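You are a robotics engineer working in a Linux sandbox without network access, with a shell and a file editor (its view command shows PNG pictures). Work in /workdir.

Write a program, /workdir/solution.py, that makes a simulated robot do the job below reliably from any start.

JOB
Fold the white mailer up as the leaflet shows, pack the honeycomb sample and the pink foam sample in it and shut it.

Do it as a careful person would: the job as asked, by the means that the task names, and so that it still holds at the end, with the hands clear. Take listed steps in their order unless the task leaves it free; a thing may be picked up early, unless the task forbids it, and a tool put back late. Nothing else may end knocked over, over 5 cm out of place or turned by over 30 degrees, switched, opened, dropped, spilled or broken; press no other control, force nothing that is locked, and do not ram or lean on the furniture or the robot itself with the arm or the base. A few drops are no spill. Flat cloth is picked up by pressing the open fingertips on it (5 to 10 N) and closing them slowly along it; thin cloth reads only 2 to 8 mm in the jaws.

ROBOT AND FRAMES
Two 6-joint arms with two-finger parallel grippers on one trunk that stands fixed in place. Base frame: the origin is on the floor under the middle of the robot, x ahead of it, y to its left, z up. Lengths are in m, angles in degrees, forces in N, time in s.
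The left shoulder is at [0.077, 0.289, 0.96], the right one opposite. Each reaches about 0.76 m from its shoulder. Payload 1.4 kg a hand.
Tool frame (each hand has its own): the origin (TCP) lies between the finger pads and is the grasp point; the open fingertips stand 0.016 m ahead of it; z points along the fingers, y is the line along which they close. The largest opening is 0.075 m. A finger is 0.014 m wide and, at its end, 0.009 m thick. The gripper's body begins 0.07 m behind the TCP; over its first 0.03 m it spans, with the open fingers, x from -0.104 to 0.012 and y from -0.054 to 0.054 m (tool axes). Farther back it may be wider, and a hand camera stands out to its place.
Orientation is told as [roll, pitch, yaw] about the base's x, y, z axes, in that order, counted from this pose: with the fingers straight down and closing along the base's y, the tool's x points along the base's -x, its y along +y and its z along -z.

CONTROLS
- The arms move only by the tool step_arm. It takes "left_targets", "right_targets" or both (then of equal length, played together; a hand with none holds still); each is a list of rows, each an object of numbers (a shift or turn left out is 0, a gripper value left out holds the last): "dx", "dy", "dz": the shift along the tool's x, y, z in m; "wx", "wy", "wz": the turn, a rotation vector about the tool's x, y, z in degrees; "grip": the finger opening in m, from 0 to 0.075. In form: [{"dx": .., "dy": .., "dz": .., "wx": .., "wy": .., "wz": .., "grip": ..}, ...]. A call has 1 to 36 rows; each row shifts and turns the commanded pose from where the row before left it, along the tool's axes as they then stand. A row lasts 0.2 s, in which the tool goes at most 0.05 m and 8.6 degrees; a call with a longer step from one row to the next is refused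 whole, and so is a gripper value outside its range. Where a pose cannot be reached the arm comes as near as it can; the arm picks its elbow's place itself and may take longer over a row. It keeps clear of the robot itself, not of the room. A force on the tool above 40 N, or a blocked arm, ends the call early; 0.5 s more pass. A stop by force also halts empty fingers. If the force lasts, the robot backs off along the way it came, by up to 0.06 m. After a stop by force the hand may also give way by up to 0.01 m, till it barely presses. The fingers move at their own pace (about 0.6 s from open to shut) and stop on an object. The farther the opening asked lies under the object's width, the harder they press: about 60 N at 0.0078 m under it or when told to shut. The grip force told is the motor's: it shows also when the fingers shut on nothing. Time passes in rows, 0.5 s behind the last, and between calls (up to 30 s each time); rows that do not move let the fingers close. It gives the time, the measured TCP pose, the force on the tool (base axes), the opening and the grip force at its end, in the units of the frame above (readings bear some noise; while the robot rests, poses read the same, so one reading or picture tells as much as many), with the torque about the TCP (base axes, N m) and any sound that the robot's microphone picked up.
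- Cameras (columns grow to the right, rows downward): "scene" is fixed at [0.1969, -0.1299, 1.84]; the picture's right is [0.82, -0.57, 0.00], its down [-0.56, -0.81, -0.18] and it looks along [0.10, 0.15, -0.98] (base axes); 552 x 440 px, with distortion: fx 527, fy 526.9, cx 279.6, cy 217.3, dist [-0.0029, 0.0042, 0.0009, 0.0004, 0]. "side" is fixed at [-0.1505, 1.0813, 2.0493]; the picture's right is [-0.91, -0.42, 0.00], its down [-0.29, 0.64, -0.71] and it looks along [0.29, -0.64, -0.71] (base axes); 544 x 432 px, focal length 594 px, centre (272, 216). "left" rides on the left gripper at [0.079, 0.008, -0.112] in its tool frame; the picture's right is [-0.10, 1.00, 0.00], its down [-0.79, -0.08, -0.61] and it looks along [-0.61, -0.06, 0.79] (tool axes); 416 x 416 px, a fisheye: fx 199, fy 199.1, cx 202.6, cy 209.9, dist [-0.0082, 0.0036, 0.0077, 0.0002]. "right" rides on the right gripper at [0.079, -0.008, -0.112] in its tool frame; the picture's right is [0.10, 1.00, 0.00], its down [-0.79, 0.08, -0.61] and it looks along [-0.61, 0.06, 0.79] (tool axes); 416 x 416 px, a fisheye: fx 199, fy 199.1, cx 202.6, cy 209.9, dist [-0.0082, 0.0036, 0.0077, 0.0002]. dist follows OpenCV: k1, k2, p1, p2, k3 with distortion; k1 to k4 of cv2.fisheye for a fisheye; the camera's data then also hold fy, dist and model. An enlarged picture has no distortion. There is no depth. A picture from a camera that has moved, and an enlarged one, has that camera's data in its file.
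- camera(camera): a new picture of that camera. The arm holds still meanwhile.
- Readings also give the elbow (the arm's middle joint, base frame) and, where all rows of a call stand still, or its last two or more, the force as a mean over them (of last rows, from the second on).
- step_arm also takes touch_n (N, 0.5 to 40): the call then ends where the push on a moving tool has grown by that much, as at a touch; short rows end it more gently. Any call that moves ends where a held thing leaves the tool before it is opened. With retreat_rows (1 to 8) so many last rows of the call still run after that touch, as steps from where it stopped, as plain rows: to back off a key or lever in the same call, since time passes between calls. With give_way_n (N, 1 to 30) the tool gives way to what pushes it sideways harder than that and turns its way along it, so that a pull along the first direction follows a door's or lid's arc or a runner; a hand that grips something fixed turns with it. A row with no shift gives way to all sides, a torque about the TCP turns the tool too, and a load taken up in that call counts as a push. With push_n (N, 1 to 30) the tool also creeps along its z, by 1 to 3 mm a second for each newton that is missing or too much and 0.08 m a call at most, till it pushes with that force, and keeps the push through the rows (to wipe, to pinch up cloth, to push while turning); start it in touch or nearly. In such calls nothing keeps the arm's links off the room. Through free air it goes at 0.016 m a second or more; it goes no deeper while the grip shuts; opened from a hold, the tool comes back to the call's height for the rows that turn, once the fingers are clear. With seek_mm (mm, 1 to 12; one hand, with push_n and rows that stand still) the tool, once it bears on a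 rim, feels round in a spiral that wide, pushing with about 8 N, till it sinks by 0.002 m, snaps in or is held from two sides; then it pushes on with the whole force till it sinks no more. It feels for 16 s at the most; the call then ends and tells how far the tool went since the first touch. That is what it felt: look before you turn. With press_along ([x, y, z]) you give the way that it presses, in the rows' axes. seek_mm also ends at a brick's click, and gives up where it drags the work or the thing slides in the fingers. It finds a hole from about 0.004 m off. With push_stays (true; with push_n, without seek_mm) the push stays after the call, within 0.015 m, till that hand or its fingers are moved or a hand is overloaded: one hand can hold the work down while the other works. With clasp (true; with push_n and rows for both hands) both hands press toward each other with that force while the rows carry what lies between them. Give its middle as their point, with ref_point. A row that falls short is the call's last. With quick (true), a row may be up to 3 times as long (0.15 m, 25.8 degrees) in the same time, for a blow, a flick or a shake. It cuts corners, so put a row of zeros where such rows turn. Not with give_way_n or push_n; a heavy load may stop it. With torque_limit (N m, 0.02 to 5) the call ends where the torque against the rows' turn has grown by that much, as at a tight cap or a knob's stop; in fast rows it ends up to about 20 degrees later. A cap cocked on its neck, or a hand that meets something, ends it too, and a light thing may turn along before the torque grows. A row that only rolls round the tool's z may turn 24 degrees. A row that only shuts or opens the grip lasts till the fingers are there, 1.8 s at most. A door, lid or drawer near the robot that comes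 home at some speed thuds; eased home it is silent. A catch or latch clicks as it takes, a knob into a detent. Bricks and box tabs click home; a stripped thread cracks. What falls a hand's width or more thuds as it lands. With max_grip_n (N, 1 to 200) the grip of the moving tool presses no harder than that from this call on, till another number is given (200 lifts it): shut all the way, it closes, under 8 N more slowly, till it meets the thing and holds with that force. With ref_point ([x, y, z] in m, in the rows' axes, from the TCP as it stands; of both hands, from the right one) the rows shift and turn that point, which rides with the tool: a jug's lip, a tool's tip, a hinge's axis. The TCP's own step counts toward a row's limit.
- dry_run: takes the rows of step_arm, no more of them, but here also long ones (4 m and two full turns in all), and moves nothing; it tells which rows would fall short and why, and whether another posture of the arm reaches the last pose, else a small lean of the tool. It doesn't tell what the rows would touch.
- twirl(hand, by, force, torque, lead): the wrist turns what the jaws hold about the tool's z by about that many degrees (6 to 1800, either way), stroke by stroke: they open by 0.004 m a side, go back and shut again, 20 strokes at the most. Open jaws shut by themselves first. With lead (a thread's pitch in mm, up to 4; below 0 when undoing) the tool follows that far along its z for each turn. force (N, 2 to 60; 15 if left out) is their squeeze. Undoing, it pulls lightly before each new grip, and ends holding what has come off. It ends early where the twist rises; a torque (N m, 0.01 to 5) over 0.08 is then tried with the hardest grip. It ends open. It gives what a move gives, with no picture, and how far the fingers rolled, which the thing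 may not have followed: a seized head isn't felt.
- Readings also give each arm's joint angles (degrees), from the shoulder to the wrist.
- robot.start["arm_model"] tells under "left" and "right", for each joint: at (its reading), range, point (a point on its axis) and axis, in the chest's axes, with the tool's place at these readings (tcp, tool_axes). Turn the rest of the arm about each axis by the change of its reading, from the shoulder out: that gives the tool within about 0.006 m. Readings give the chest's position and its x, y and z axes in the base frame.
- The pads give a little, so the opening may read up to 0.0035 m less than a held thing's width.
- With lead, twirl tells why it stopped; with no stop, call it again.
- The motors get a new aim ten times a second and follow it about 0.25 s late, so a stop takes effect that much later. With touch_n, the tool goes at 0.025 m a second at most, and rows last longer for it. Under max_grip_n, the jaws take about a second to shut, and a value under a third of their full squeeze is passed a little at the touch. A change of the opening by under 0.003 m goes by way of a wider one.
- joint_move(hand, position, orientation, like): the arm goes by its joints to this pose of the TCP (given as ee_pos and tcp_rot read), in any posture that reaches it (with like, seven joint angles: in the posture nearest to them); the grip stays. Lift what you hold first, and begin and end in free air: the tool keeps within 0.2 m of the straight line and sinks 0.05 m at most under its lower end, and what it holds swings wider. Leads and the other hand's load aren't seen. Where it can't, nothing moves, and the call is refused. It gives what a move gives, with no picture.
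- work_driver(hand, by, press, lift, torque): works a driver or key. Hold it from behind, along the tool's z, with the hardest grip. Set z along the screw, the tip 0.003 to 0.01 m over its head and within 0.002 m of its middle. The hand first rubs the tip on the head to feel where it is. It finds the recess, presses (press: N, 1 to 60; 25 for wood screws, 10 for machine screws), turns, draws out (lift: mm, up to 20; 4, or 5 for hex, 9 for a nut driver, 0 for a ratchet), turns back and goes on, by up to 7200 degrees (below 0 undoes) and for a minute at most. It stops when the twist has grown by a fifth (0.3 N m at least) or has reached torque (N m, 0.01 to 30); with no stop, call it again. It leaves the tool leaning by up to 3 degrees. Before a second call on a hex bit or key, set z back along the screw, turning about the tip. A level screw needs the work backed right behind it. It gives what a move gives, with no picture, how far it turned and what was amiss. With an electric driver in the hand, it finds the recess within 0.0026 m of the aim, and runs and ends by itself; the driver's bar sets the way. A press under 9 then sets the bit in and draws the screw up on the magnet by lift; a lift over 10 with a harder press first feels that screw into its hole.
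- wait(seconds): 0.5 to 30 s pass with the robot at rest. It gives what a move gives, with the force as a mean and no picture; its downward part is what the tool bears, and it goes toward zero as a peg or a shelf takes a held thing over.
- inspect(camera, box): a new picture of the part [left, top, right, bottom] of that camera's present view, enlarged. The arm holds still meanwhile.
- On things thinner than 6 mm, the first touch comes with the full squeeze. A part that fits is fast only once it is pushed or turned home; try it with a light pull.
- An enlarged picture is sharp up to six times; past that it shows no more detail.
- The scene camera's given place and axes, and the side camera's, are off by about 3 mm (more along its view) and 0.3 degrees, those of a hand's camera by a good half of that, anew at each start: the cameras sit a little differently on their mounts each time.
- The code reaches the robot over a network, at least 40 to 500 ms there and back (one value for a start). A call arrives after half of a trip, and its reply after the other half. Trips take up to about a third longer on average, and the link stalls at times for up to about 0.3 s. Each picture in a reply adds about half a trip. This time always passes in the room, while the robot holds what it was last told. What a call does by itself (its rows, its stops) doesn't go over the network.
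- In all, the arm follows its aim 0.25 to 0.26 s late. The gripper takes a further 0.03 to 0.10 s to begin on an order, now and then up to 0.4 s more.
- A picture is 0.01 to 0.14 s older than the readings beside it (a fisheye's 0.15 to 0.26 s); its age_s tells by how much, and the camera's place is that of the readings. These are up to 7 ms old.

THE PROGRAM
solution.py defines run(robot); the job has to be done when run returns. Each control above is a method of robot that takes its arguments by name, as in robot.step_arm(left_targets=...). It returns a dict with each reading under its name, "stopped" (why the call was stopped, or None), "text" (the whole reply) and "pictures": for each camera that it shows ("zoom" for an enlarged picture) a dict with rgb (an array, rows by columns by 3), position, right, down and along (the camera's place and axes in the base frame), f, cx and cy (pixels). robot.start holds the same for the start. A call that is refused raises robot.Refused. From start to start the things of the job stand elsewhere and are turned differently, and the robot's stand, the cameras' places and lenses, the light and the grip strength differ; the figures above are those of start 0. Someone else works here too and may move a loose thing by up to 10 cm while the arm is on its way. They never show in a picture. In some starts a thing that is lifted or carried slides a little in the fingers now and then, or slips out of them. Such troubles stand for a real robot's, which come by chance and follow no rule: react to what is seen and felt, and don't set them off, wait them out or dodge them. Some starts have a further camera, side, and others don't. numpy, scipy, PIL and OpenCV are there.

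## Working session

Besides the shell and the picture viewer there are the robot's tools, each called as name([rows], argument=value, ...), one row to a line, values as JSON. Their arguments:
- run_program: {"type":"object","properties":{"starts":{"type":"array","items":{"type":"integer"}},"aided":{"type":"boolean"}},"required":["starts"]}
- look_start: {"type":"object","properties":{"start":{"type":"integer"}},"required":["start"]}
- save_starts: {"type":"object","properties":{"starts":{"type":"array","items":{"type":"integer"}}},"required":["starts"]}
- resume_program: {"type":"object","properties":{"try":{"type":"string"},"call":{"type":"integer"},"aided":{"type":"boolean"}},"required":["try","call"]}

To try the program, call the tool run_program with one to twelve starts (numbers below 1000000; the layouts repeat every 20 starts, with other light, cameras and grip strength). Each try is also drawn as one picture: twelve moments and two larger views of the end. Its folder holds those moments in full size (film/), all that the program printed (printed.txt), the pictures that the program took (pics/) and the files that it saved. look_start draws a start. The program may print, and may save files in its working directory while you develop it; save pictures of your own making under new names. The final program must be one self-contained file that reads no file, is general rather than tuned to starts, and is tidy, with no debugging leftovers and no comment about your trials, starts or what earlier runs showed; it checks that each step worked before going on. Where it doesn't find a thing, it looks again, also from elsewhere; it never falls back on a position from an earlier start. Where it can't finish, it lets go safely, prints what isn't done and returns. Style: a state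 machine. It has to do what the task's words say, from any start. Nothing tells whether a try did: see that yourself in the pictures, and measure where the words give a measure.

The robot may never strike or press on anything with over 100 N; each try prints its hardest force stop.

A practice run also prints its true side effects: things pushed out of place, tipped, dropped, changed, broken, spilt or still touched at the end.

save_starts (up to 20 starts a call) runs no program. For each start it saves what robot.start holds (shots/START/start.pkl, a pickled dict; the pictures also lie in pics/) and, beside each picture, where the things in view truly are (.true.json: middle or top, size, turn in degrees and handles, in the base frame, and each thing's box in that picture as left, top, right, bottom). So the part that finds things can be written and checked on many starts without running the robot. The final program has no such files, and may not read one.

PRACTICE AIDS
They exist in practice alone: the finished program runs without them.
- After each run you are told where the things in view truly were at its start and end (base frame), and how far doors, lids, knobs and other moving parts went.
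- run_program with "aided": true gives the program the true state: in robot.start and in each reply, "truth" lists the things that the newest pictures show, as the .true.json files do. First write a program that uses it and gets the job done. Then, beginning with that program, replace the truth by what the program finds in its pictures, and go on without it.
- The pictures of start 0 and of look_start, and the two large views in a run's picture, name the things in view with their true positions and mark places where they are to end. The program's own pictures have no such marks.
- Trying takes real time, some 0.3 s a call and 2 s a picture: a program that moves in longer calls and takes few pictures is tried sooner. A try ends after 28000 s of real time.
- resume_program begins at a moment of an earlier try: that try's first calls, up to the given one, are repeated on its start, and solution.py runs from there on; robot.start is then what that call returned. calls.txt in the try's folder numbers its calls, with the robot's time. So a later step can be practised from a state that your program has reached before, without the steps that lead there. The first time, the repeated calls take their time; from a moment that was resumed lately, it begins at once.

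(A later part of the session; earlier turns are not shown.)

```bash
cd /workdir && cat src/z_dev.py | head -150; cat src/c_arm.py
```

```text
# ================= DEV ONLY =================
import pickle,sys,traceback,time
np.set_printoptions(precision=1,suppress=True,linewidth=200)
TXT=open('log.txt','w'); USE_TRUTH=False; STOP=None; START=None; ERRSTOP=False; PICS=True; SEE=False; SNAP=()
def say(*a): print(*a,file=TXT,flush=True)
D=dict(n=0,T={},t=0,gauge=None,looks=0); JOB=None
def short(k):
    w=k.replace('white mailer ','').split()
    if w[0] in SIDE: return w[0]+'_'+('_'.join(w[1:]) if w[-1]=='ear' else w[-1] if w[-1] in('top','wing') else w[1])
    return w[0]
def tiny(k): return ''.join(x[0] for x in k.split('_')).upper() if '_' in k else k[:2]
def tfolds(): return {short(k):t['now'] for k,t in D['T'].items() if 'now' in t}|{'base':D['T']['white mailer']['tilt']}
def tpose(raw=False):
    m=D['T']['white mailer']; x0=np.r_[m['centre'][:2],m['yaw']]; A=tfolds(); O=[(on('base',A,0,0)[:2]/1000,m['centre'][:2])]
    for k,t in D['fresh'].items():
        n=short(k)
        if 'pivot' in t and n.split('_')[-1] not in('ear','wing'): O.append((on(n,A,*PANELS[n].pivot)[:2]/1000,t['pivot'][:2]))
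    x=least_squares(lambda x:np.r_[np.concatenate([turn(z=x[2])[:2,:2]@p+x[:2]-q for p,q in O]),(x[2]-x0[2])*.001],x0).x
    return x if raw else gauged(x)
def gauged(x):
    if D['gauge'] is None: return x
    a,b=D['gauge']; return np.r_[b[:2]+turn(z=b[2]-a[2])[:2,:2]@(x-a)[:2],x[2]+b[2]-a[2]]
def take(r):
    if r.get('truth'):
        D['fresh']={t['name']:t for t in r['truth']}; D['T'].update(D['fresh'])
    D['t']=r.get('time',D['t'])
_call=Rig.call
def call(s,control,**k):
    r=_call(s,control,**k); D['n']+=1; take(r); D['last']=r
    t=[l for l in r['text'].split('\n') if not l.startswith(('left_','right_','chest','time','left joints','right joints','stops so far'))]
    if t and (control not in('camera','inspect','joint_move','wait') or r.get('stopped') or 'heard' in r['text']): say('   !',D['n'],control[:5],str(t)[:150])
    if r.get('stopped') and 'force' in r['stopped']: say('   F',*[(h,r[h+'_wrist_force'],r[h+'_joint angles']) for h in HANDS])
    return r
Rig.call=call
def fstr(F): return ' '.join(f'{tiny(k)}={a:.0f}' for k,a in F.items() if abs(a)>1.5)
def st(tag,*hands):
    b=JOB.box; out=[]
    for h in hands:
        a=JOB.arms[h]; p,R=a.tip(); pw,Rw=a.tip(a.wanted)
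        out.append(f'{h[0]}{b.local(p).round().astype(int)} e{((p-pw)@b.R*1000).round().astype(int)} r{np.degrees(norm(rotvec(R@Rw.T))):.0f} f{norm(a.load[:3]):.0f} g{a.opening:.1f}/{D["last"].get(h+"_gripper_force",0):.0f} W{norm(D["last"].get(h+"_wrist_force",[0])):.0f}')
    if D['T']: x=tpose(); out+=[fstr(tfolds()),f'| {b.local(np.r_[x[:2],TABLE])[:2]} {x[2]-b.pose[2]:.1f}']
    say(D['n'],tag,*[' '.join(o.split()).replace('[ ','[') for o in out])
def where():
    f=sys._getframe(2)
    while f.f_code.co_name in('move','move_both','mb'): f=f.f_back
    return f.f_code.co_name[:12]
_mb=Rig.move_both
def mb(s,paths,**k):
    try: _mb(s,paths,**k)
    finally: st(where(),*paths)
    if where() in SNAP: s.call('camera',camera='left'); s.call('camera',camera='right'); JOB.eyes.overhead(JOB.box.point((0,0,50)),.2)
Rig.move_both=mb
_wait=Rig.wait
def wait(s,t):
    _wait(s,t)
    if t>2: st('waited')
Rig.wait=wait
_cal=Eyes.calibrate
def cal(s,blank,sg):
    p=blank.pose.copy(); t0=time.process_time(); ok=_cal(s,blank,sg); say('cal',ok,len(sg),(blank.pose-p)*[1e3,1e3,1],f'{time.process_time()-t0:.0f}s',*[np.degrees(a.errors[:6]) for a in s.rig.arms.values()])
    if ok and D['T']: D['gauge']=tpose(True),blank.pose.copy()
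    return ok
Eyes.calibrate=cal
_fit=fit
def fit(v,m,d,**k):
    r=_fit(v,m,d,**k)
    if not d.any(): say('   fit',round(r[1][0]))
    return r
_search=search
def search(*a):
    p,sc=_search(*a); tr=[(k[:4],(gauged(np.r_[t['centre'][:2],t['yaw']])-p)*[1e3,1e3,1],t['centre'][2],t['tilt']) for k,t in D['T'].items() if k.endswith('sample')]
    say('   search',p.round(3).tolist(),round(sc,2),*(min(tr,key=lambda t:norm(t[1][:2])) if tr else ())); return p,sc
_measure=Eyes.measure
def measure(s,box,unsure):
    D['looks']+=1; prior=box.pose.copy(),box.folds|unsure; former=dict(box.folds); seen=[]
    if USE_TRUTH and not SEE:
        if PICS: seen=[s.hand(h) for h in HANDS]+[s.overhead(box.point((0,40,50)))]
    else:
        h,o=s.hand,s.overhead
        s.hand=lambda *a:keep(seen,h(*a)); s.overhead=lambda *a:keep(seen,o(*a))
        try: _measure(s,box,unsure)
        finally: del s.hand,s.overhead
    tr=(tpose(),tfolds(),[short(k) for k in D['fresh']]) if D['T'] else None
    if tr and (SEE or not USE_TRUTH): say('  ERR',(box.pose-tr[0])*[1e3,1e3,1],fstr({k:(box.folds[k]-a)*(abs(box.folds[k]-a)>3) for k,a in tr[1].items()}))
    pickle.dump(dict(state=D['state'],where=sys._getframe(2).f_code.co_name,prior=prior,former=former,unsure=list(unsure),truth=tr,grips=[a.opening for a in s.rig.arms.values()],tips=[a.tip() for a in s.rig.arms.values()],
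        views=[(v.picture|{'rgb':cv2.imencode('.png',v.picture['rgb'])[1]},*getattr(v,'first',(v.lens,v.axes)),v.doubt[::3]) for v in seen]),open(f'look{D["n"]:04d}.pkl','wb'))
    if USE_TRUTH: box.place(tr[0]); box.folds.update(tr[1])
    say(D['n'],'LOOK',(box.pose*[1e3,1e3,1]),fstr(box.folds))
_track=track
def track(*a):
    q=_track(*a); say('   track',a[3],round(q,2)); return q
def keep(L,v): v.first=v.lens,v.axes; L.append(v); return v
Eyes.measure=measure
def pack_state(state):
    j=JOB; return pickle.dumps(dict(state=state,visits=j.visits,D={k:v for k,v in D.items() if k!='last'},arms={h:a.__dict__ for h,a in j.arms.items()},clicks=j.rig.clicks,box=(j.box.pose,j.folds),
        eyes={k:v for k,v in j.eyes.__dict__.items() if k!='rig'}|{'scene':j.eyes.scene|{'rgb':np.zeros(j.eyes.scene['rgb'].shape[:2]+(0,),np.uint8)}},job={k:v for k,v in j.__dict__.items() if k not in('rig','arms','move','eyes','box','folds','views')}))
def unpack_state(robot):
    d=pickle.loads(STATE); j=Job.__new__(Job); j.__dict__.update(d['job']); j.rig=Rig.__new__(Rig); j.rig.robot=robot; j.rig.clicks=d['clicks']; j.arms=j.rig.arms={}
    for h in HANDS: a=j.arms[h]=Arm.__new__(Arm); a.__dict__.update(d['arms'][h])
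    j.move=j.rig.move; j.eyes=Eyes.__new__(Eyes); j.eyes.__dict__.update(d['eyes'],rig=j.rig); j.eyes.scene['rgb']=np.zeros(j.eyes.scene['rgb'].shape[:2]+(3,),np.uint8); j.box=Mailer(*d['box']); j.folds=j.box.folds; D.update(d['D'])
    j.visits=d['visits']; j.views=[]; j.expected={}
    return j,d['state']
class Halt(Exception): pass
_rec=Job.recover
def rec(s,state):
    say('TROUBLE',sys.exc_info()[1])
    if ERRSTOP: raise Halt()
    return _rec(s,state)
Job.recover=rec
def run(robot):
    global JOB
    if STATE: JOB,state=unpack_state(robot); state=START or state; JOB.rig.resend()
    else: JOB,state=Job(robot),'survey'
    job=JOB; take(robot.start); D['last']=robot.start; n=-9; D['n']+=0
    try:
        while state and job.visits[state]<MOST_VISITS and not(STOP and state.startswith(STOP)):
            D['state']=state
            if D['n']>n+2: open(f'{D["n"]}_{state.replace(" ","_")}.ck','wb').write(pack_state(state))
            n=D['n']; say('=====',D['n'],state,f't={D["t"]:.0f}')
            state=job.step(state)
        if state: open(f'{D["n"]}_end.ck','wb').write(pack_state(state))
    except Halt: pass
    except Exception: say(traceback.format_exc()); print(traceback.format_exc()[-600:])
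    print('END',state,{k:v for k,v in job.visits.items() if v>2})
# ---------------------------------------------------------------- the arms

JOINTS = [0, 1, 3, 4, 5, 6]                             # the readings list a fixed joint too
TIP = np.array([0, 0, 0.016])                           # fingertips in the tool frame
STIFFNESS = np.array([80, 80, 80, 10, 10, 10.0])        # N m per radian of lag behind the command
PLAY = np.radians([0.37, 0.18, 0.05, 0.46, 0.7, 0.6])   # friction, as lag
PLAY_PER_NM = np.radians([0, 0.135, 0.19, 0.35, 0.6, 0])
DROOP = np.radians([0, 0, 0.3, 0, 0.12, 0])
FLEX_PER_NM = np.radians([0, 0.045, 0, 0.4, 0.38, 0])   # give between a motor and its link
SLACK_LOADED = np.radians([0, 0.06, 0, 0.11, 0.11, 0.03])
SLACK_MOVING = np.radians([0.13, 0.06, 0, 0.04, 0.07, 0.06])
MARGINS = np.radians([[3, 3, 33, 3, 3, 3], [-3] * 6])   # kept from the joints' lower and upper ends
HAND_TIPS = np.array([(79, 0, -128), (-85, 35, -105), (-85, -35, -105), (-45, 0, -200)]) / 1000   # camera, body, wrist
HAND_BULK = np.array([[(-58, -48, -86), (58, 48, 20)], [(-110, -60, -216), (100, 60, -86)]]) / 1000   # with a sample
TRUNK_CORNER = 0.169, 0.845                             # x and z within which the hands may not be sent
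BRISK = dict(step=30, swing=8)


class Trouble(Exception):
    """A step cannot go on as planned."""


def read_pose(reply, hand):
    R = Rotation.from_euler('xyz', reply[hand + '_tcp_rot'], degrees=True).as_matrix() @ FINGERS_DOWN
    return np.array(reply[hand + '_ee_pos']), R


class Arm:
    """Kinematics of one arm, with its calibration and a model of its soft, sticking joints."""

    def __init__(self, start, hand):
        self.hand = hand
        model = start['arm_model'][hand]
        chest, origin = np.array(start['chest axes']).T, np.array(start['chest position'])
        self.zero = np.radians(model['at'])[JOINTS]
        self.limits = np.radians(model['range'])[JOINTS].T
        self.points = np.array(model['point'])[JOINTS] @ chest.T + origin
        self.axes = unit(np.array(model['axis'])[JOINTS] @ chest.T)
        self.tcp = chest @ model['tcp'] + origin, chest @ square_up(model['tool_axes'])
        p, R = read_pose(start, hand)
        lens, view = picture_pose(start['pictures'][hand])
        self.mount = R.T @ (lens - p), R.T @ view
        self.errors = np.zeros(18)      # joint zeros, camera mount (shift, turn), arm's foot (shift, turn)
        self.heading = np.zeros(6)      # the way each joint moved last
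        self.trim = np.zeros(6)
        self.read(start)
        self.restart()

    def read(self, reply):
        self.angles = reply[self.hand + '_joint angles']
        self.q = self.reading(*read_pose(reply, self.hand))
        self.opening, self.squeeze = reply[self.hand + '_grip_width'] * 1000, reply[self.hand + '_gripper_force']

    def reading(self, p, R):
        return self.inverse(p, R, np.radians(self.angles)[JOINTS], self.limits)[0] - SLACK_MOVING * self.heading

    def restart(self):
        """Takes the present posture as the one wanted, with no load."""
        self.wanted, self.reversal, self.sent = self.q.copy(), self.q.copy(), self.q.copy()
        self.heading, self.load, self.grip = np.zeros(6), np.zeros(6), None
        self.command = self.chain(self.q)[:2]

    def chain(self, q):
        """TCP pose by the readings, and the joints' points and axes."""
        R, t = np.eye(3), np.zeros(3)
        points, axes = np.zeros((6, 3)), np.zeros((6, 3))
        for j in range(6):
            points[j], axes[j] = R @ self.points[j] + t, R @ self.axes[j]
            R = R @ rot(self.axes[j] * (q[j] - self.zero[j]))
            t = points[j] - R @ self.points[j]
        return R @ self.tcp[0] + t, R @ self.tcp[1], points, axes

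    def jacobian(self, q):
        p, R, points, axes = self.chain(q)
        return np.hstack([np.cross(axes, p + R @ TIP - points), axes]).T

    def inverse(self, p, R, q, limits):
        """Readings for a TCP pose, and the miss. At a joint's limit the tool leans, and the tips keep their place."""
        low, high = limits
        q = np.clip(q, low, high)
        for _ in range(30):
            at, axes_now, points, axes = self.chain(q)
            tip = at + axes_now @ TIP
            miss = np.r_[p + R @ TIP - tip, 0.05 * rotvec(R @ axes_now.T)]
            J = np.hstack([np.cross(axes, tip - points), 0.05 * axes]).T
            for _ in range(2):
                step = np.linalg.solve(J.T @ J + 1e-6 * np.eye(6), J.T @ miss)
                J[:, ((q <= low) & (step < 0)) | ((q >= high) & (step > 0))] = 0
            if np.abs(step).max() < 1e-4:
                break
            q = np.clip(q + step * min(1, 0.3 / np.abs(step).max()), low, high)
        return q, norm(miss)

    def weight(self, q):
        """The torque of the links' weight at each joint."""
        p, R, points, axes = self.chain(q)
        torque = np.zeros(6)
        for last, mass, centre in ((1, 1.0, points[2]), (2, 0.6, (points[2] + points[3]) / 2), (3, 0.5, points[4]),
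                                   (5, 0.8, p + R @ [-0.035, 0, -0.11])):
            arms = (centre - points)[:last + 1]
            torque[:last + 1] += 9.81 * mass * (axes[:last + 1, 1] * arms[:, 0] - axes[:last + 1, 0] * arms[:, 1])
        return torque

    def bend(self, q):
        torque = self.weight(q)
        return FLEX_PER_NM * torque + SLACK_LOADED * np.tanh(torque / 0.03)

    def true_tcp(self, bent, errors):
        p, R = self.chain(bent + errors[:6])[:2]
        foot = rot(errors[15:])
        return self.points[0] + errors[12:15] + foot @ (p - self.points[0]), foot @ R

    def tip(self, q=None):
        """True place of the fingertips and the tool's axes."""
        q = self.q if q is None else q
        p, R = self.true_tcp(q + self.bend(q), self.errors)
        return p + R @ TIP, R

    def lens(self, bent, errors):
        """True place and axes of the hand's camera."""
        p, R = self.true_tcp(bent, errors)
        return p + R @ (self.mount[0] + errors[6:9]), R @ rot(errors[9:12]) @ self.mount[1]

    def posture_in(self, picture):
        lens, view = picture_pose(picture)
        R = view @ self.mount[1].T
        q = self.reading(lens - R @ self.mount[0], R)
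        return q + self.bend(q)

    def solve(self, p, R, seed=None):
        """Readings at which the fingertips are truly at this pose, and by how much they would miss it."""
        seed = self.wanted if seed is None else seed
        foot = rot(self.errors[15:])
        tcp = self.points[0] + foot.T @ (p - R @ TIP - self.errors[12:15] - self.points[0])
        q, miss = self.inverse(tcp, foot.T @ R, seed + self.errors[:6], self.limits + MARGINS + self.errors[:6])
        return q - self.errors[:6] - self.bend(q), miss

    def reaches(self, ways):
        """Whether these waypoints can be reached in turn, clear of the trunk."""
        q = self.wanted
        for target in ways:
            q, miss = self.solve(target.p, target.R, q)
            off_trunk = ((target.p + HAND_TIPS @ target.R.T)[:, ::2] - TRUNK_CORNER).max(1).min()
            if miss > 1e-3 or off_trunk < 0.03:
                return False
        return True

    def bearing(self, p):
        """Direction in degrees and distance from the arm's foot to a point."""
        x, y = (p - self.points[0])[:2]
        return np.degrees(np.arctan2(y, x)), np.hypot(x, y)

    def aim(self, q, load):
        """The pose to command so that the joints come to q while the fingertips exert this load."""
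        moved = q - self.reversal
        going = (moved * self.heading > 0) | (np.abs(moved) > 0.001)
        self.heading[going], self.reversal[going] = np.sign(moved[going]), q[going]
        self.wanted, self.load = q, load
        torque = self.jacobian(q).T @ load
        play = PLAY + PLAY_PER_NM * np.abs(torque - self.weight(q))
        lead = play * self.heading - DROOP + self.trim + torque / STIFFNESS
        self.sent = np.clip(q + lead, self.limits[0] + 0.01, self.limits[1] - 0.01)
        return self.chain(self.sent)[:2]

    def force_for(self, shift):
        """The force at the fingertips that bends the joints by this shift."""
        J = self.jacobian(self.q)[:3]
        return np.linalg.solve(J / STIFFNESS @ J.T + 0.001 * np.eye(3), shift)


class Rig:
    """Moves both arms along waypoints."""

    def __init__(self, robot):
        self.robot = robot
        self.arms = {hand: Arm(robot.start, hand) for hand in HANDS}
        self.clicks = 0

    def call(self, control, **arguments):
        try:
            reply = getattr(self.robot, control)(**arguments)
        except self.robot.Refused as refusal:
            raise Trouble(f'{control} was refused: {refusal}') from refusal
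        if 'left_ee_pos' in reply:
            for arm in self.arms.values():
                arm.read(reply)
        self.clicks += 'click' in reply['text']
        return reply

    def wait(self, seconds):
        self.call('wait', seconds=seconds)

    def grip(self, hand, mm, newtons=200):
        reply = self.call('step_arm', max_grip_n=newtons, **{hand + '_targets': [{'grip': mm / 1000}] + [{}] * 5})
        if reply['stopped'] or 'out of reach' in reply['text']:
            self.resend()
        self.arms[hand].grip = mm

    def resend(self):
        """Sets the commanded poses outright; rows count from them, and a stop resets them."""
        for _ in range(3):
            if not any([self.set_command(arm)['stopped'] for arm in self.arms.values()]):
                return
        raise Trouble('the arms are held back')

    def set_command(self, arm):
        (p, R), arm.grip = arm.command, None
        angles = Rotation.from_matrix(R @ FINGERS_DOWN).as_euler('xyz', degrees=True).tolist()
        return self.call('joint_move', hand=arm.hand, position=p.tolist(), orientation=angles, like=list(arm.angles))

    def restart(self):
        for arm in self.arms.values():
            arm.restart()
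        self.resend()

    def rows_to(self, hand, pose, grip, count):
        arm = self.arms[hand]
        (p0, R0), (p, R) = arm.command, pose
        twist = rotvec(R0.T @ R) / count
        rows = [dict(zip(('dx', 'dy', 'dz', 'wx', 'wy', 'wz'),
                         np.r_[(R0 @ rot(twist * i)).T @ (p - p0) / count, np.degrees(twist)].tolist()))
                for i in range(count)]
        if grip is not None and grip != arm.grip:
            rows[0]['grip'], arm.grip = float(grip) / 1000, grip
        arm.command = pose
        return rows

    def rows_needed(self, hand, pose):
        p0, R0 = self.arms[hand].command
        return max(1, int(np.ceil(max(norm(pose[0] - p0) / 0.048, norm(rotvec(R0.T @ pose[1])) / 0.146))))

    def send(self, plan, rest):
        """Plays a list of {hand: (commanded pose, grip)}. Card that yields in the jaws counts as lost and ends a
        call; the move then goes on from there."""
        done = stops = 0
        while done < len(plan):
            rows, source = {hand: [] for hand in plan[0]}, []
            while done < len(plan):
                count = max(self.rows_needed(hand, pose) for hand, (pose, _) in plan[done].items())
                if source and len(source) + count + rest > 36:
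                    break
                for hand, (pose, grip) in plan[done].items():
                    rows[hand] += self.rows_to(hand, pose, grip, count)
                source += [done] * count
                done += 1
            still = [{}] * (rest if done == len(plan) else 0)
            reply = self.call('step_arm', **{hand + '_targets': rows[hand] + still for hand in rows})
            if reply['stopped']:
                stops += 1
                if 'held' not in reply['stopped'] or stops > 4:
                    raise Trouble(reply['stopped'])
                row = next(int(word) for word in reply['stopped'].split() if word.isdigit())
                done = source[min(row, len(source)) - 1]
                for hand, (pose, _) in plan[max(done - 1, 0)].items():
                    self.arms[hand].command = pose
                self.resend()
            elif 'out of reach' in reply['text']:
                raise Trouble('a pose was out of reach')

    def move_both(self, paths, step=20, swing=5, rest=2):
        """Moves the hands together, at most step mm and swing degrees a row, and rests some rows at the end."""
        plan = []
        for i in range(max(map(len, paths.values()))):
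            legs, count = {}, 1
            for hand, path in paths.items():
                arm, end = self.arms[hand], path[min(i, len(path) - 1)]
                p, R = arm.tip(arm.wanted)
                twist = rotvec(R.T @ end.R)
                legs[hand] = p, R, arm.load, twist, end
                count = max(count, norm(end.p - p) * 1000 / step, np.degrees(norm(twist)) / swing,
                            norm((end.load - arm.load)[:3]) / 3)
            for k in np.linspace(0, 1, int(np.ceil(count - 0.01)) + 1)[1:]:
                plan.append({})
                for hand, (p, R, load, twist, end) in legs.items():
                    arm = self.arms[hand]
                    q, miss = arm.solve(p + (end.p - p) * k, R @ rot(twist * k))
                    if miss > 0.02:
                        raise Trouble('a pose is out of reach')
                    plan[-1][hand] = arm.aim(q, load + (end.load - load) * k), end.grip
        self.send(plan, rest)

    def move(self, hand, *path, **pace):
        self.move_both({hand: path}, **pace)

    def settle(self, hand, within=1.5):
        """Works off what friction has left of a move through free air."""
        arm = self.arms[hand]
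        for _ in range(2):
            if norm(arm.tip()[0] - arm.tip(arm.wanted)[0]) * 1000 < within:
                break
            miss = arm.wanted - arm.q
            short = (np.abs(miss) > 0.002) & (miss * arm.heading > 0)
            past = (np.abs(miss) > 0.002) & ~short
            arm.trim[short] = np.clip(arm.trim + miss, -0.026, 0.026)[short]
            arm.heading[past], arm.trim[past] = np.sign(miss[past]), 0
            self.send([{hand: (arm.aim(arm.wanted, arm.load), None)}], 2)
        arm.trim[:] = 0

    def follow(self, hand, way_at, stations, most, within, step=5):
        """Pushes along a path against a springy load, adding force (up to most) wherever the fingers lag."""
        arm, extra = self.arms[hand], np.zeros(3)
        for station in stations:
            for _ in range(4):
                target = way_at(station)
                force = target.load[:3] + extra
                force *= min(1, most / (norm(force) + 1e-9))
                self.move(hand, target.pushing(force), step=step)
                miss = target.p - arm.tip()[0]
                extra = force - target.load[:3] + 0.6 * arm.force_for(miss)
                if norm(miss) * 1000 < within:
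                    break
```

```bash
cd /workdir && cat lg; grep -n -A22 "^398 carry" runs/076_start218/log.txt | cut -c1-330; grep -n -B3 -A3 "moved\|someone" runs/076_start218/*.txt | head -30; ls runs/076_start218 | head -80
```

```text
#!/bin/bash
# lg RUN from to  (drops side-wall angles unless ALL=1)
f=$(ls -d runs/$1 | tail -1)/log.txt
sed -n "/===== .* $2/,/===== .* ${3:-zzz}/p" $f | if [ -z "$ALL" ]; then sed -E 's/ (LBE|RBE|LFE|RFE|LO|RO|LT|RT|LI|RI)=[0-9-]+//g'; else cat; fi | cut -c1-${W:-190}
360:398 carry r[0 -8 97] e[0 1 1] r0 f0 g53.3/15 W5 LI=98 LT=81 LO=90 LFE=89 LBE=89 RFE=89 fr=89 RO=90 RT=83 RI=96 RBE=89 ba=88 | [-0.3 -0.9] 0.1
361-399 carry r[-6 4 26] e[-6 0 15] r1 f0 g53.3/15 W9 LI=98 LT=81 LO=90 LFE=89 LBE=89 RFE=89 fr=89 RO=90 RT=83 RI=96 RBE=89 ba=88 | [-5. 3.5] -0.2
362-403 carry r[2 -7 93] e[2 2 -3] r1 f0 g63.2/0 W3 LI=98 LT=81 LO=90 LFE=89 LBE=89 RFE=89 fr=84 RO=90 RT=83 RI=96 RBE=89 ba=83 | [0.4 -15.6] -1.5
363-===== 403 check_packed honeycomb t=1015
364-406 check_packed r[1 -8 94] e[1 1 -2] r0 f0 g63.0/0 W3 LI=98 LT=81 LO=90 LFE=89 LBE=89 RFE=89 fr=84 RO=90 RT=83 RI=96 RBE=89 ba=83 | [50. -11.1] -2.1
365-   search [0.385, 0.081, -86.321] 0.58 hone [ 0.8 -0.2  0.3] 0.752 0
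366-408 check_packed r[171 -40 109] e[1 1 -1] r0 f0 g63.0/0 W4 LI=98 LT=81 LO=90 LFE=89 LBE=89 RFE=89 fr=84 RO=90 RT=83 RI=96 RBE=89 ba=83 | [50. -11.1] -2.1
367-409 home r[230 -8 131] e[0 2 1] r0 f0 g0.0/43 W4 LI=98 LT=81 LO=90 LFE=89 LBE=89 RFE=89 fr=84 RO=90 RT=83 RI=96 RBE=89 ba=83 | [50. -11.1] -2.1
368-   search [0.377, 0.071, -87.121] 0.29 hone [ 9.1 10.2  1.1] 0.752 0
369-   track 0.024 0.67
370-  ERR [ 0.2 -0.2 -0.1] 
371-413 LOOK [378.6  48.8 -87.2] fr=84 ba=82 li=2 LFE=88 LBE=88 LO=90 LT=82 LI=98 RFE=88 RBE=88 RO=90 RT=82 RI=98
372-===== 413 check_packed honeycomb t=1028
373-416 check_packed r[171 -40 109] e[1 0 -1] r1 f0 g0.0/43 W3 LI=98 LT=81 LO=90 LFE=89 LBE=89 RFE=89 fr=84 RO=90 RT=83 RI=96 RBE=89 ba=83 | [-0.3 -0.2] 0.1
374-417 check_packed r[-1 -8 97] e[-1 1 1] r0 f0 g62.3/0 W3 LI=98 LT=81 LO=90 LFE=89 LBE=89 RFE=89 fr=84 RO=90 RT=83 RI=96 RBE=89 ba=83 | [-0.2 -0.1] 0.0
375-   search [0.386, 0.08, -85.87] 0.55 hone [-0.   0.4 -0.1] 0.752 0
376-419 slide r[-35 10 115] e[-4 1 2] r1 f0 g0.0/39 W5 LI=98 LT=81 LO=90 LFE=89 LBE=89 RFE=89 fr=84 RO=90 RT=83 RI=96 RBE=89 ba=83 | [-0.3 -0.1] 0.1
377-420 press r[-30 6 24] e[1 -3 -5] r1 f0 g0.0/39 W2 LI=98 LT=81 LO=90 LFE=89 LBE=89 RFE=89 fr=84 RO=90 RT=83 RI=96 RBE=89 ba=83 | [-0.2 -0.1] 0.0
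378-421 press r[-30 6 22] e[2 -3 -1] r1 f5 g0.0/39 W7 LI=98 LT=81 LO=90 LFE=89 LBE=89 RFE=89 fr=84 RO=90 RT=83 RI=96 RBE=89 ba=83 | [-0.2 -0.1] 0.0
379-422 slide r[4 1 21] e[5 -4 -1] r2 f6 g0.0/39 W6 LI=98 LT=81 LO=90 LFE=89 LBE=89 RFE=89 fr=84 RO=90 RT=83 RI=96 RBE=89 ba=83 | [32.1 -5.1] -0.6
380-423 slide r[2 3 115] e[-2 2 3] r1 f0 g0.0/38 W2 LI=98 LT=81 LO=90 LFE=89 LBE=89 RFE=89 fr=84 RO=90 RT=83 RI=96 RBE=89 ba=83 | [32.1 -5.1] -0.6
381-===== 423 check_packed honeycomb t=1051
382-426 check_packed r[0 -11 94] e[-1 -2 -2] r1 f0 g62.9/0 W4 LI=98 LT=81 LO=90 LFE=89 LBE=89 RFE=89 fr=84 RO=90 RT=83 RI=96 RBE=89 ba=83 | [32.1 -5.2] -0.6
0_survey.ck
10_calibrate_rough.ck
125_lift_back.ck
137_tip_blank.ck
162_fold_front.ck
185_fold_back.ck
217_fold_ears_left.ck
246_fold_ears_right.ck
300_fold_side_left.ck
32_make_room_honeycomb.ck
361_fold_side_right.ck
37_make_room_foam.ck
403_check_packed_honeycomb.ck
413_check_packed_honeycomb.ck
423_check_packed_honeycomb.ck
42_place_blank.ck
433_check_packed_honeycomb.ck
443_check_packed_honeycomb.ck
453_check_packed_honeycomb.ck
464_end.ck
53_place_blank.ck
93_lift_back.ck
calls.txt
film
film.png
log.txt
look0053.pkl
look0101.pkl
look0125.pkl
look0137.pkl
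look0162.pkl
look0172.pkl
look0185.pkl
look0201.pkl
look0217.pkl
look0230.pkl
look0246.pkl
look0259.pkl
look0275.pkl
look0300.pkl
look0312.pkl
look0328.pkl
look0361.pkl
look0377.pkl
look0384.pkl
look0413.pkl
look0433.pkl
look0453.pkl
look0464.pkl
pics
printed.txt
solution.py
```

```bash
cd /workdir && ls runs/075_start218; cat runs/075_start218/printed.txt; grep -n -iE "stop" runs/075_start218/calls.txt | head; ls runs/075_start218/pics | wc -l
```

```text
calls.txt
film
film.png
pics
printed.txt
solution.py
pack honeycomb: stopped in row 3 (right hand): the force on the tool passed its limit at 40 N (the readings are from after the stop); the commanded pose is now the measured one
The mailer is folded, packed and shut.
290
```

```bash
cd /workdir && ls runs/076_start218/pics/*.png | tail -42 | xargs -n1 basename | tr '\n' ' '; grep -n camera runs/076_start218/calls.txt | tail -22 | tr '\n' ' '; python - <<'E'
import glob,cv2,numpy as np
fs=sorted(glob.glob('runs/076_start218/pics/*.png'))
fs=[f for f in fs if int(f.split('/')[-1][:3])>=424][:12]
ims=[]
for f in fs:
    im=cv2.resize(cv2.imread(f),(416,416)); cv2.putText(im,f.split('/')[-1],(5,20),0,.6,(0,0,255),2); ims.append(im)
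cv2.imwrite('v/a.png',np.vstack([np.hstack(ims[i:i+4]) for i in range(0,12,4)]))
E
```

```text
317_left.png 318_right.png 319_zoom.png 343_left.png 344_right.png 345_zoom.png 356_left.png 357_right.png 358_zoom.png 373_left.png 374_right.png 375_zoom.png 407_left.png 408_right.png 409_zoom.png 424_left.png 425_right.png 426_zoom.png 431_left.png 432_right.png 433_zoom.png 435_right.png 436_scene.png 439_right.png 456_right.png 461_left.png 462_right.png 463_zoom.png 468_right.png 477_right.png 481_left.png 482_right.png 483_zoom.png 488_right.png 498_right.png 502_left.png 503_right.png 504_zoom.png 509_right.png 513_left.png 514_right.png 515_zoom.png 360:360 916.9 s camera 375:375 953.6 s camera 376:376 954.1 s camera 382:382 967.8 s camera 383:383 968.4 s camera 386:386 974.6 s camera 387:387 975.2 s camera 390:390 981.8 s camera 407:407 1019.4 s camera 411:411 1028.0 s camera 412:412 1028.5 s camera 418:418 1040.8 s camera 427:427 1056.0 s camera 431:431 1064.6 s camera 432:432 1065.1 s camera 438:438 1077.2 s camera 447:447 1092.5 s camera 451:451 1101.6 s camera 452:452 1102.1 s camera 458:458 1114.6 s camera 462:462 1123.6 s camera 463:463 1124.1 s camera 
```

View /workdir/v/a.png

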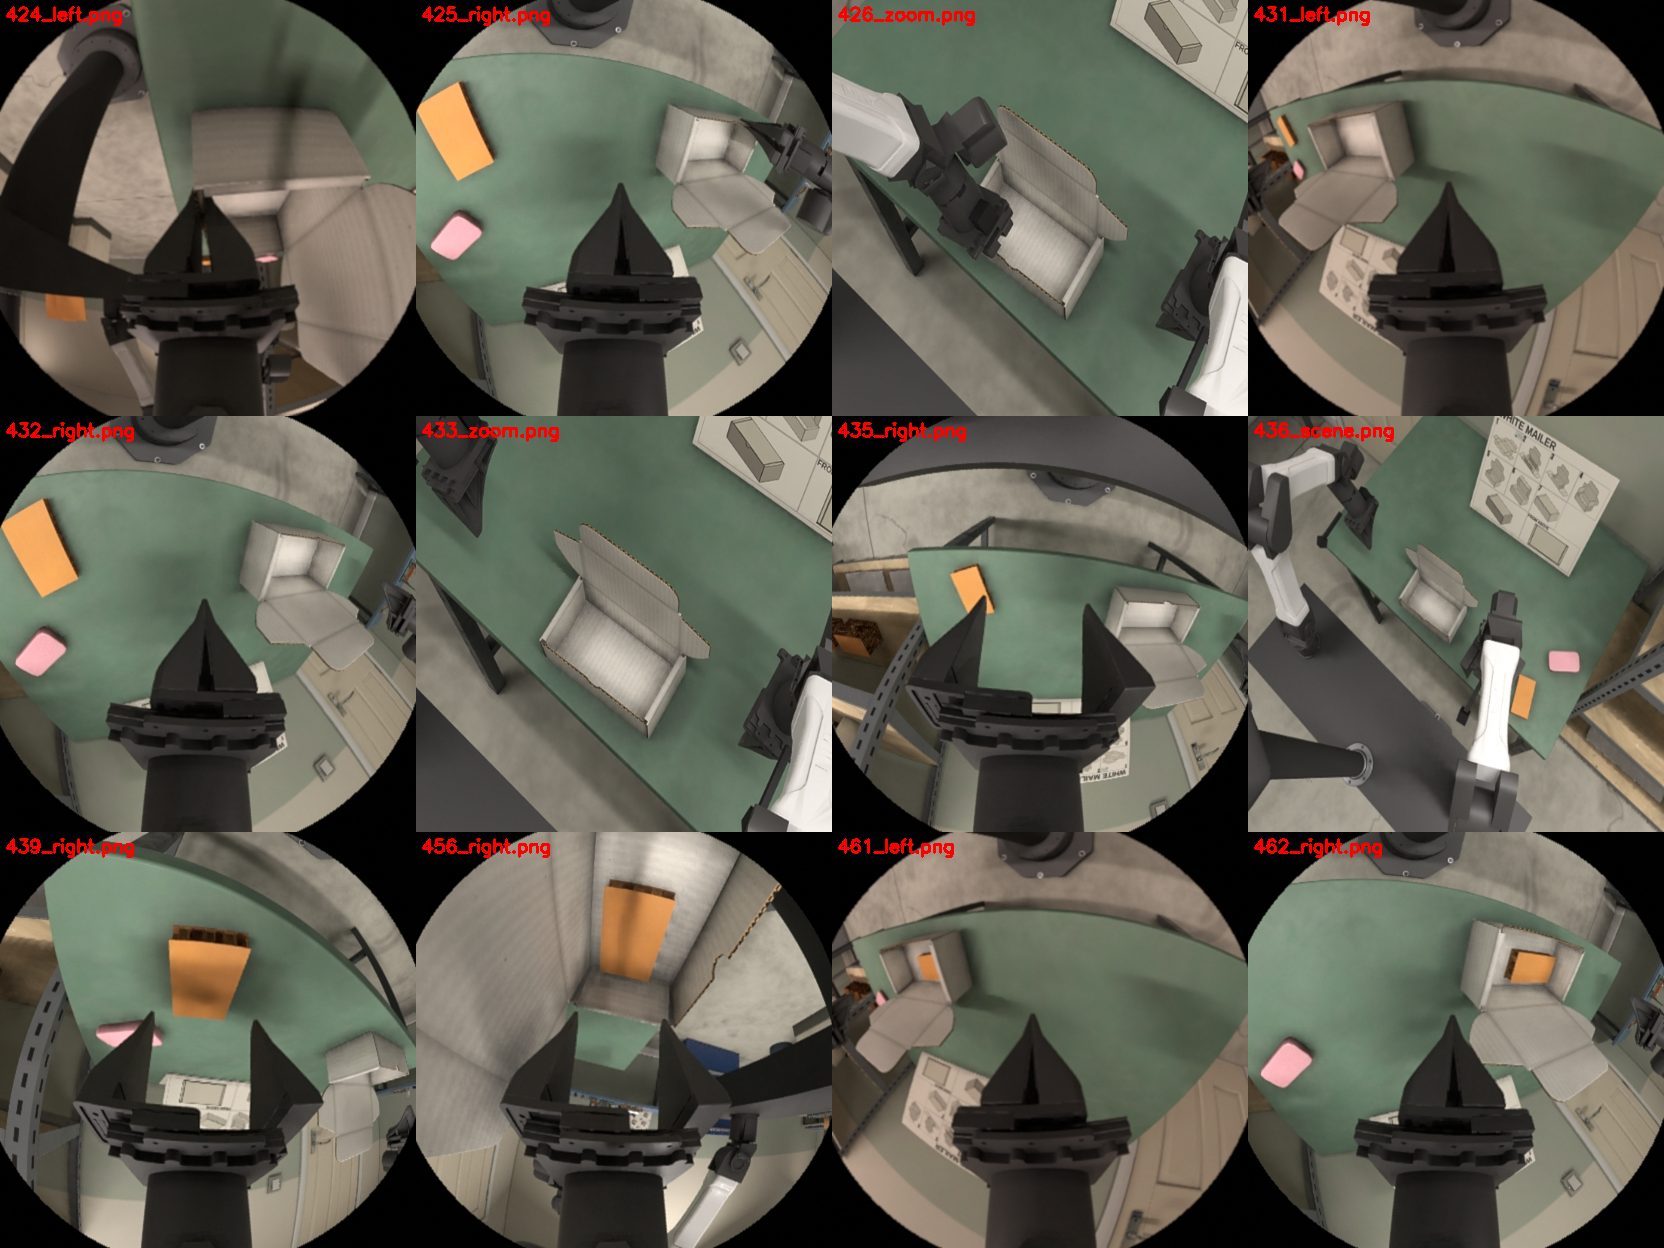

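```bash
cd /workdir && cat dry2.py | head -40; cat build.py; sed -n 1,82p src/e_job.py; sed -n '/def back_off/,$p' src/e_job.py
```

```text
"""offline kinematic run of the job: dry2.py START [first-state]"""
import build,pickle,json,glob,sys,geo,os
exec(build.source())
np.set_printoptions(precision=1,suppress=True,linewidth=200)
i=int(sys.argv[1]); T={}
for f in glob.glob(f'shots/{i}/pics/*.true.json'):
    for x in json.load(open(f))['things']: T[x['name']]=x
tr=lambda n:np.r_[T[n]['centre'][:2],T[n]['yaw']]
SM={'honeycomb':tr('honeycomb sample'),'foam':tr('pink foam sample')}
class R_:
    start=pickle.load(open(f'shots/{i}/start.pkl','rb')); Refused=KeyError
class K:
    def __init__(s,a): s.a=a
    def fk(s,q,full):
        p,R,pts,axs=s.a.chain(q); return p,R,np.vstack([np.cross(axs,p-pts).T,axs.T]),pts
G={'PANELS':{k:(0,0,0,p.outline) for k,p in PANELS.items()},'frame':panel_frame}
Rig.call=lambda s,*a,**k:None
_solve=Arm.solve; MISS=[0]
def solve(s,*a):
    q,m=_solve(s,*a)
    if sys._getframe(1).f_code.co_name=='move_both': MISS[0]=max(MISS[0],m)
    return q,m
Arm.solve=solve
_aim=Arm.aim
def aim(s,q,l): p=_aim(s,q,l); return p+(q,s.sent)
Arm.aim=aim
def send(s,plan,rest):
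    worst={}; bt=(999,); qs={h:[] for h in plan[0]}
    for n,row in enumerate(plan):
        for h,(p,g) in row.items():
            a=s.arms[h]; a.q=p[2]; qs[h].append(np.degrees(a.q))
            if g is not None: a.opening=max(g,2.8)
        if n%2 and n<len(plan)-1: continue
        parts={h:geo.armpts(K(a),a.q,a.opening/1000) for h,a in s.arms.items()}
        for h,(p,g) in row.items():
            a=s.arms[h]; C={('CMD'+k,'slab'):np.maximum(P[:,0]-.169,P[:,2]-.845).min()*1000 for k,P in geo.armpts(K(a),p[3],a.opening/1000).items()}
            C.update(geo.clear(G,parts[h],job.box.origin,job.box.R,job.folds))
            for (k,pn),d in C.items():
                if k in('f','shank') and pn!='slab' and (a.load.any() or not os.environ.get('F')): continue
                if d<(0 if k in('f','shank') else 7): key=f'{h[0]}.{k}/{pn}'; worst[key]=min(worst.get(key,(99,)),(round(d),n))
"""build.py [dev [RUN ckpt]] -> solution.py"""
import sys,glob,pickle
def source(dev=False,state=None,opts=''):
    s='\n'.join(open(f).read() for f in sorted(glob.glob('/workdir/src/[a-y]_*.py')))
    if dev: s+=f'\nSTATE={state!r}\n'+open('/workdir/src/z_dev.py').read()+'\n'+opts+'\n'
    return s
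if __name__=='__main__':
    a=sys.argv[1:]; opts='\n'.join(x for x in a if '=' in x); a=[x for x in a if '=' not in x]; st=None
    if len(a)>2:
        run=sorted(glob.glob(f'runs/{a[1]}*'))[-1]; st=open(f'{run}/{a[2]}.ck','rb').read(); print('resume',run,'call',a[2].split('_')[0])
    open('solution.py','w').write(source(bool(a),st,opts))
# ---------------------------------------------------------------- the job

STEPS = {                               # the states in their order, each with the folds that it may change
    'survey': '', 'calibrate rough': '', 'make_room honeycomb': '', 'make_room foam': '', 'place_blank': '',
    'calibrate fine': '', 'lift_back': 'base back', 'tip_blank': 'base back', 'fold_front': 'base front back',
    'fold_back': 'base back',
    'fold_ears left': 'front back left_front_ear left_back_ear',
    'fold_ears right': 'front back right_front_ear right_back_ear',
    'fold_side left': 'back left_outer left_top left_inner',
    'fold_side right': 'right_outer right_top right_inner',
    'pack honeycomb': '', 'check_packed honeycomb': '', 'pack foam': '', 'check_packed foam': '',
    'fold_tuck': 'tuck', 'fold_wing right': 'tuck right_wing', 'fold_wing left': 'tuck left_wing',
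    'shut_lid': 'lid tuck'}
NEXT, AGAIN = 'next', 'again'
MOST_VISITS = 7
PLACE_FOR_SIDES = 0.38, 0.19, -85       # x, y and yaw at which both arms reach all that they need to
PLACE_FOR_PACKING = 0.38, 0.10, -85
PLACE_FOR_CLOSING = 0.375, 0.115, -85
CREASE_TIME = 12                        # s for which a fold is held so that it sets
LOOKOUTS = {'left': [(0.30, 0.42, 0.95), (0.30, 0.24, 0.98), (0.33, 0.10, 0.98)],
            'right': [(0.27, -0.17, 0.95), (0.33, -0.13, 0.99), (0.24, -0.23, 0.98)]}
SIGHTING_POSES = {                      # u, v, z, spin, to_u, to_v
    'left': [(-180, 60, 120, -40, -10, -10), (-50, 130, 50, -80, 20, 10), (-10, -10, 80, 60, 0, 30),
             (-190, -10, 120, 90, 50, 0), (-170, 10, 80, 70, 40, 30), (-30, -50, 120, 40, -10, 30),
             (-20, 130, 120, -70, -10, 10), (-80, 150, 80, -80, 60, 30)],
    'right': [(220, -30, 120, -10, -10, -10), (180, 70, 50, -10, -60, 30), (150, 130, 50, 50, -30, 30),
              (100, -50, 120, 90, 10, 20), (180, -40, 120, 90, -60, 10), (80, 10, 60, 30, 10, 30),
              (60, -20, 80, -50, -20, 30), (170, 30, 50, -60, -40, -10)]}
OPEN_BOX = {name: 88 for name in PANELS if not name.endswith(('base', 'lid', 'tuck', 'wing'))}
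STACK = {'honeycomb': 2.8, 'foam': 20.8}    # height of each sample's underside in the mailer
CLOSING = [(0, 61, 0, 0.02), (3, 75, 0.06, 0.06), (7, 90, 0.14, 0.1), (12, 100, 0.28, 0.13), (19, 106, 0.32, 0.16),
           (26, 111, 0.2, 0.17), (33, 116, 0.14, 0.18), (41, 120, 0.12, 0.18), (48, 122, 0.12, 0.18),
           (54, 122, 0.13, 0.17), (60, 121, 0.15, 0.16), (65, 118, 0.2, 0.15),
           (70, 114, 0.2, 0.14)]        # angles of the lid and the tuck, and the moments that they need


def steps_from(state):
    return list(STEPS)[list(STEPS).index(state):]


def closing_stations(lid, tuck):
    """A lid that is part of the way down is kept there till its tuck is folded under."""
    if lid < 15:
        return CLOSING
    under = min(lid, 48), 122, 0.05, 0.18
    return [*np.linspace((lid, tuck, 0, 0.02), under, 7), *(station for station in CLOSING if station[0] > under[0])]


def near(pose, place, mm, degrees):
    return norm(pose[:2] - place[:2]) < mm / 1000 and abs(pose[2] - place[2]) < degrees


def sample_rim(pose, margin=0):
    half_u, half_v = SAMPLE_HALF + margin
    return Frame(pose).point(rim_of(oblong(-half_u, half_u, -half_v, half_v), 12)[0])


def blank_covers(place, points, margin):
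    spots = Frame(place).local(points)[..., :2]
    return np.any([((spots > np.min(panel.outline, 0) - margin) & (spots < np.max(panel.outline, 0) + margin)).all(-1)
                   for panel in PANELS.values()], 0)


def brushes(mailer, path):
    """Whether the hand would touch the standing parts of a mailer along a path."""
    rims = Shape(mailer).points
    rims = rims[rims[:, 2] > TABLE + 0.03]
    for a, b in zip(path, path[1:]):
        for k in np.linspace(0, 1, 9):
            spots = (rims - a.p - k * (b.p - a.p)) @ a.R @ rot(k * rotvec(a.R.T @ b.R))
            if any(((spots > low) & (spots < high)).all(1).any() for low, high in HAND_BULK):
                return True
    return False


def table_grid(xs, ys):
    return np.array([[(x, y, TABLE) for y in ys] for x in xs])


class Hands:
    """The moves that the states share."""

    def back_off(self, back):
        """Sets a sample down, lets go of whatever is held and takes both hands clear, over the top of the lid."""
        self.rig.restart()
        for hand, arm in self.arms.items():
            if arm.opening > 45 and arm.squeeze > 5:
                p, R = arm.tip()
                self.move(hand, way([*p[:2], min(p[2], TABLE + 0.02)], R), step=6)
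            if arm.opening > 1:
                self.rig.grip(hand, min(arm.opening + (9 if arm.opening > 45 else 25), 75))
        for hand, arm in self.arms.items():
            clear = way(*arm.tip()).raised(3).backed(back)
            self.move(hand, clear, step=10)
            u, v, z = self.box.local(clear.p)
            if SIDE[hand] * u < 200:
                self.move(hand, clear.raised(max(220 - z, 0)),
                          self.box.way((SIDE[hand] * 230, v, 220), lean(0, -SIDE[hand] * 25, 5)), **BRISK)
            self.home(hand)

    def recover(self, state):
        """Clears the hands and finds the mailer again, from other places if need be. Returns whether it was found."""
        for back, height in ((70, 0), (20, 45), (0, -30)):
            try:
                self.back_off(back)
                places = {hand: [way(*arm.tip(arm.wanted)).raised(height)] for hand, arm in self.arms.items()}
                self.rig.move_both(places)
                self.look(**{name: self.folds[name] for name in STEPS[state].split()})
                return True
            except Trouble as trouble:
                print(f'recovering from {state}: {trouble}')
        return False

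    def step(self, state):
        """Runs a state and returns the one to follow, or None at the end."""
        self.visits[state] += 1
        self.tries = self.visits[state]
        name, *arguments = state.split()
        try:
            self.rig.resend()
            outcome = getattr(self, name)(*arguments)
        except Trouble as trouble:
            print(f'{state}: {trouble}')
            if not self.eyes.rounds:
                return 'survey'
            if not self.recover(state):
                self.visits[state] = MOST_VISITS
            return state
        if outcome == NEXT:
            return next(iter(steps_from(state)[1:]), None)
        return state if outcome == AGAIN else outcome


def run(robot):
    job, state = Job(robot), 'survey'
    while state and job.visits[state] < MOST_VISITS:
        state = job.step(state)
    print('Not done: ' + ', '.join(steps_from(state)) if state else 'The mailer is folded, packed and shut.')
```

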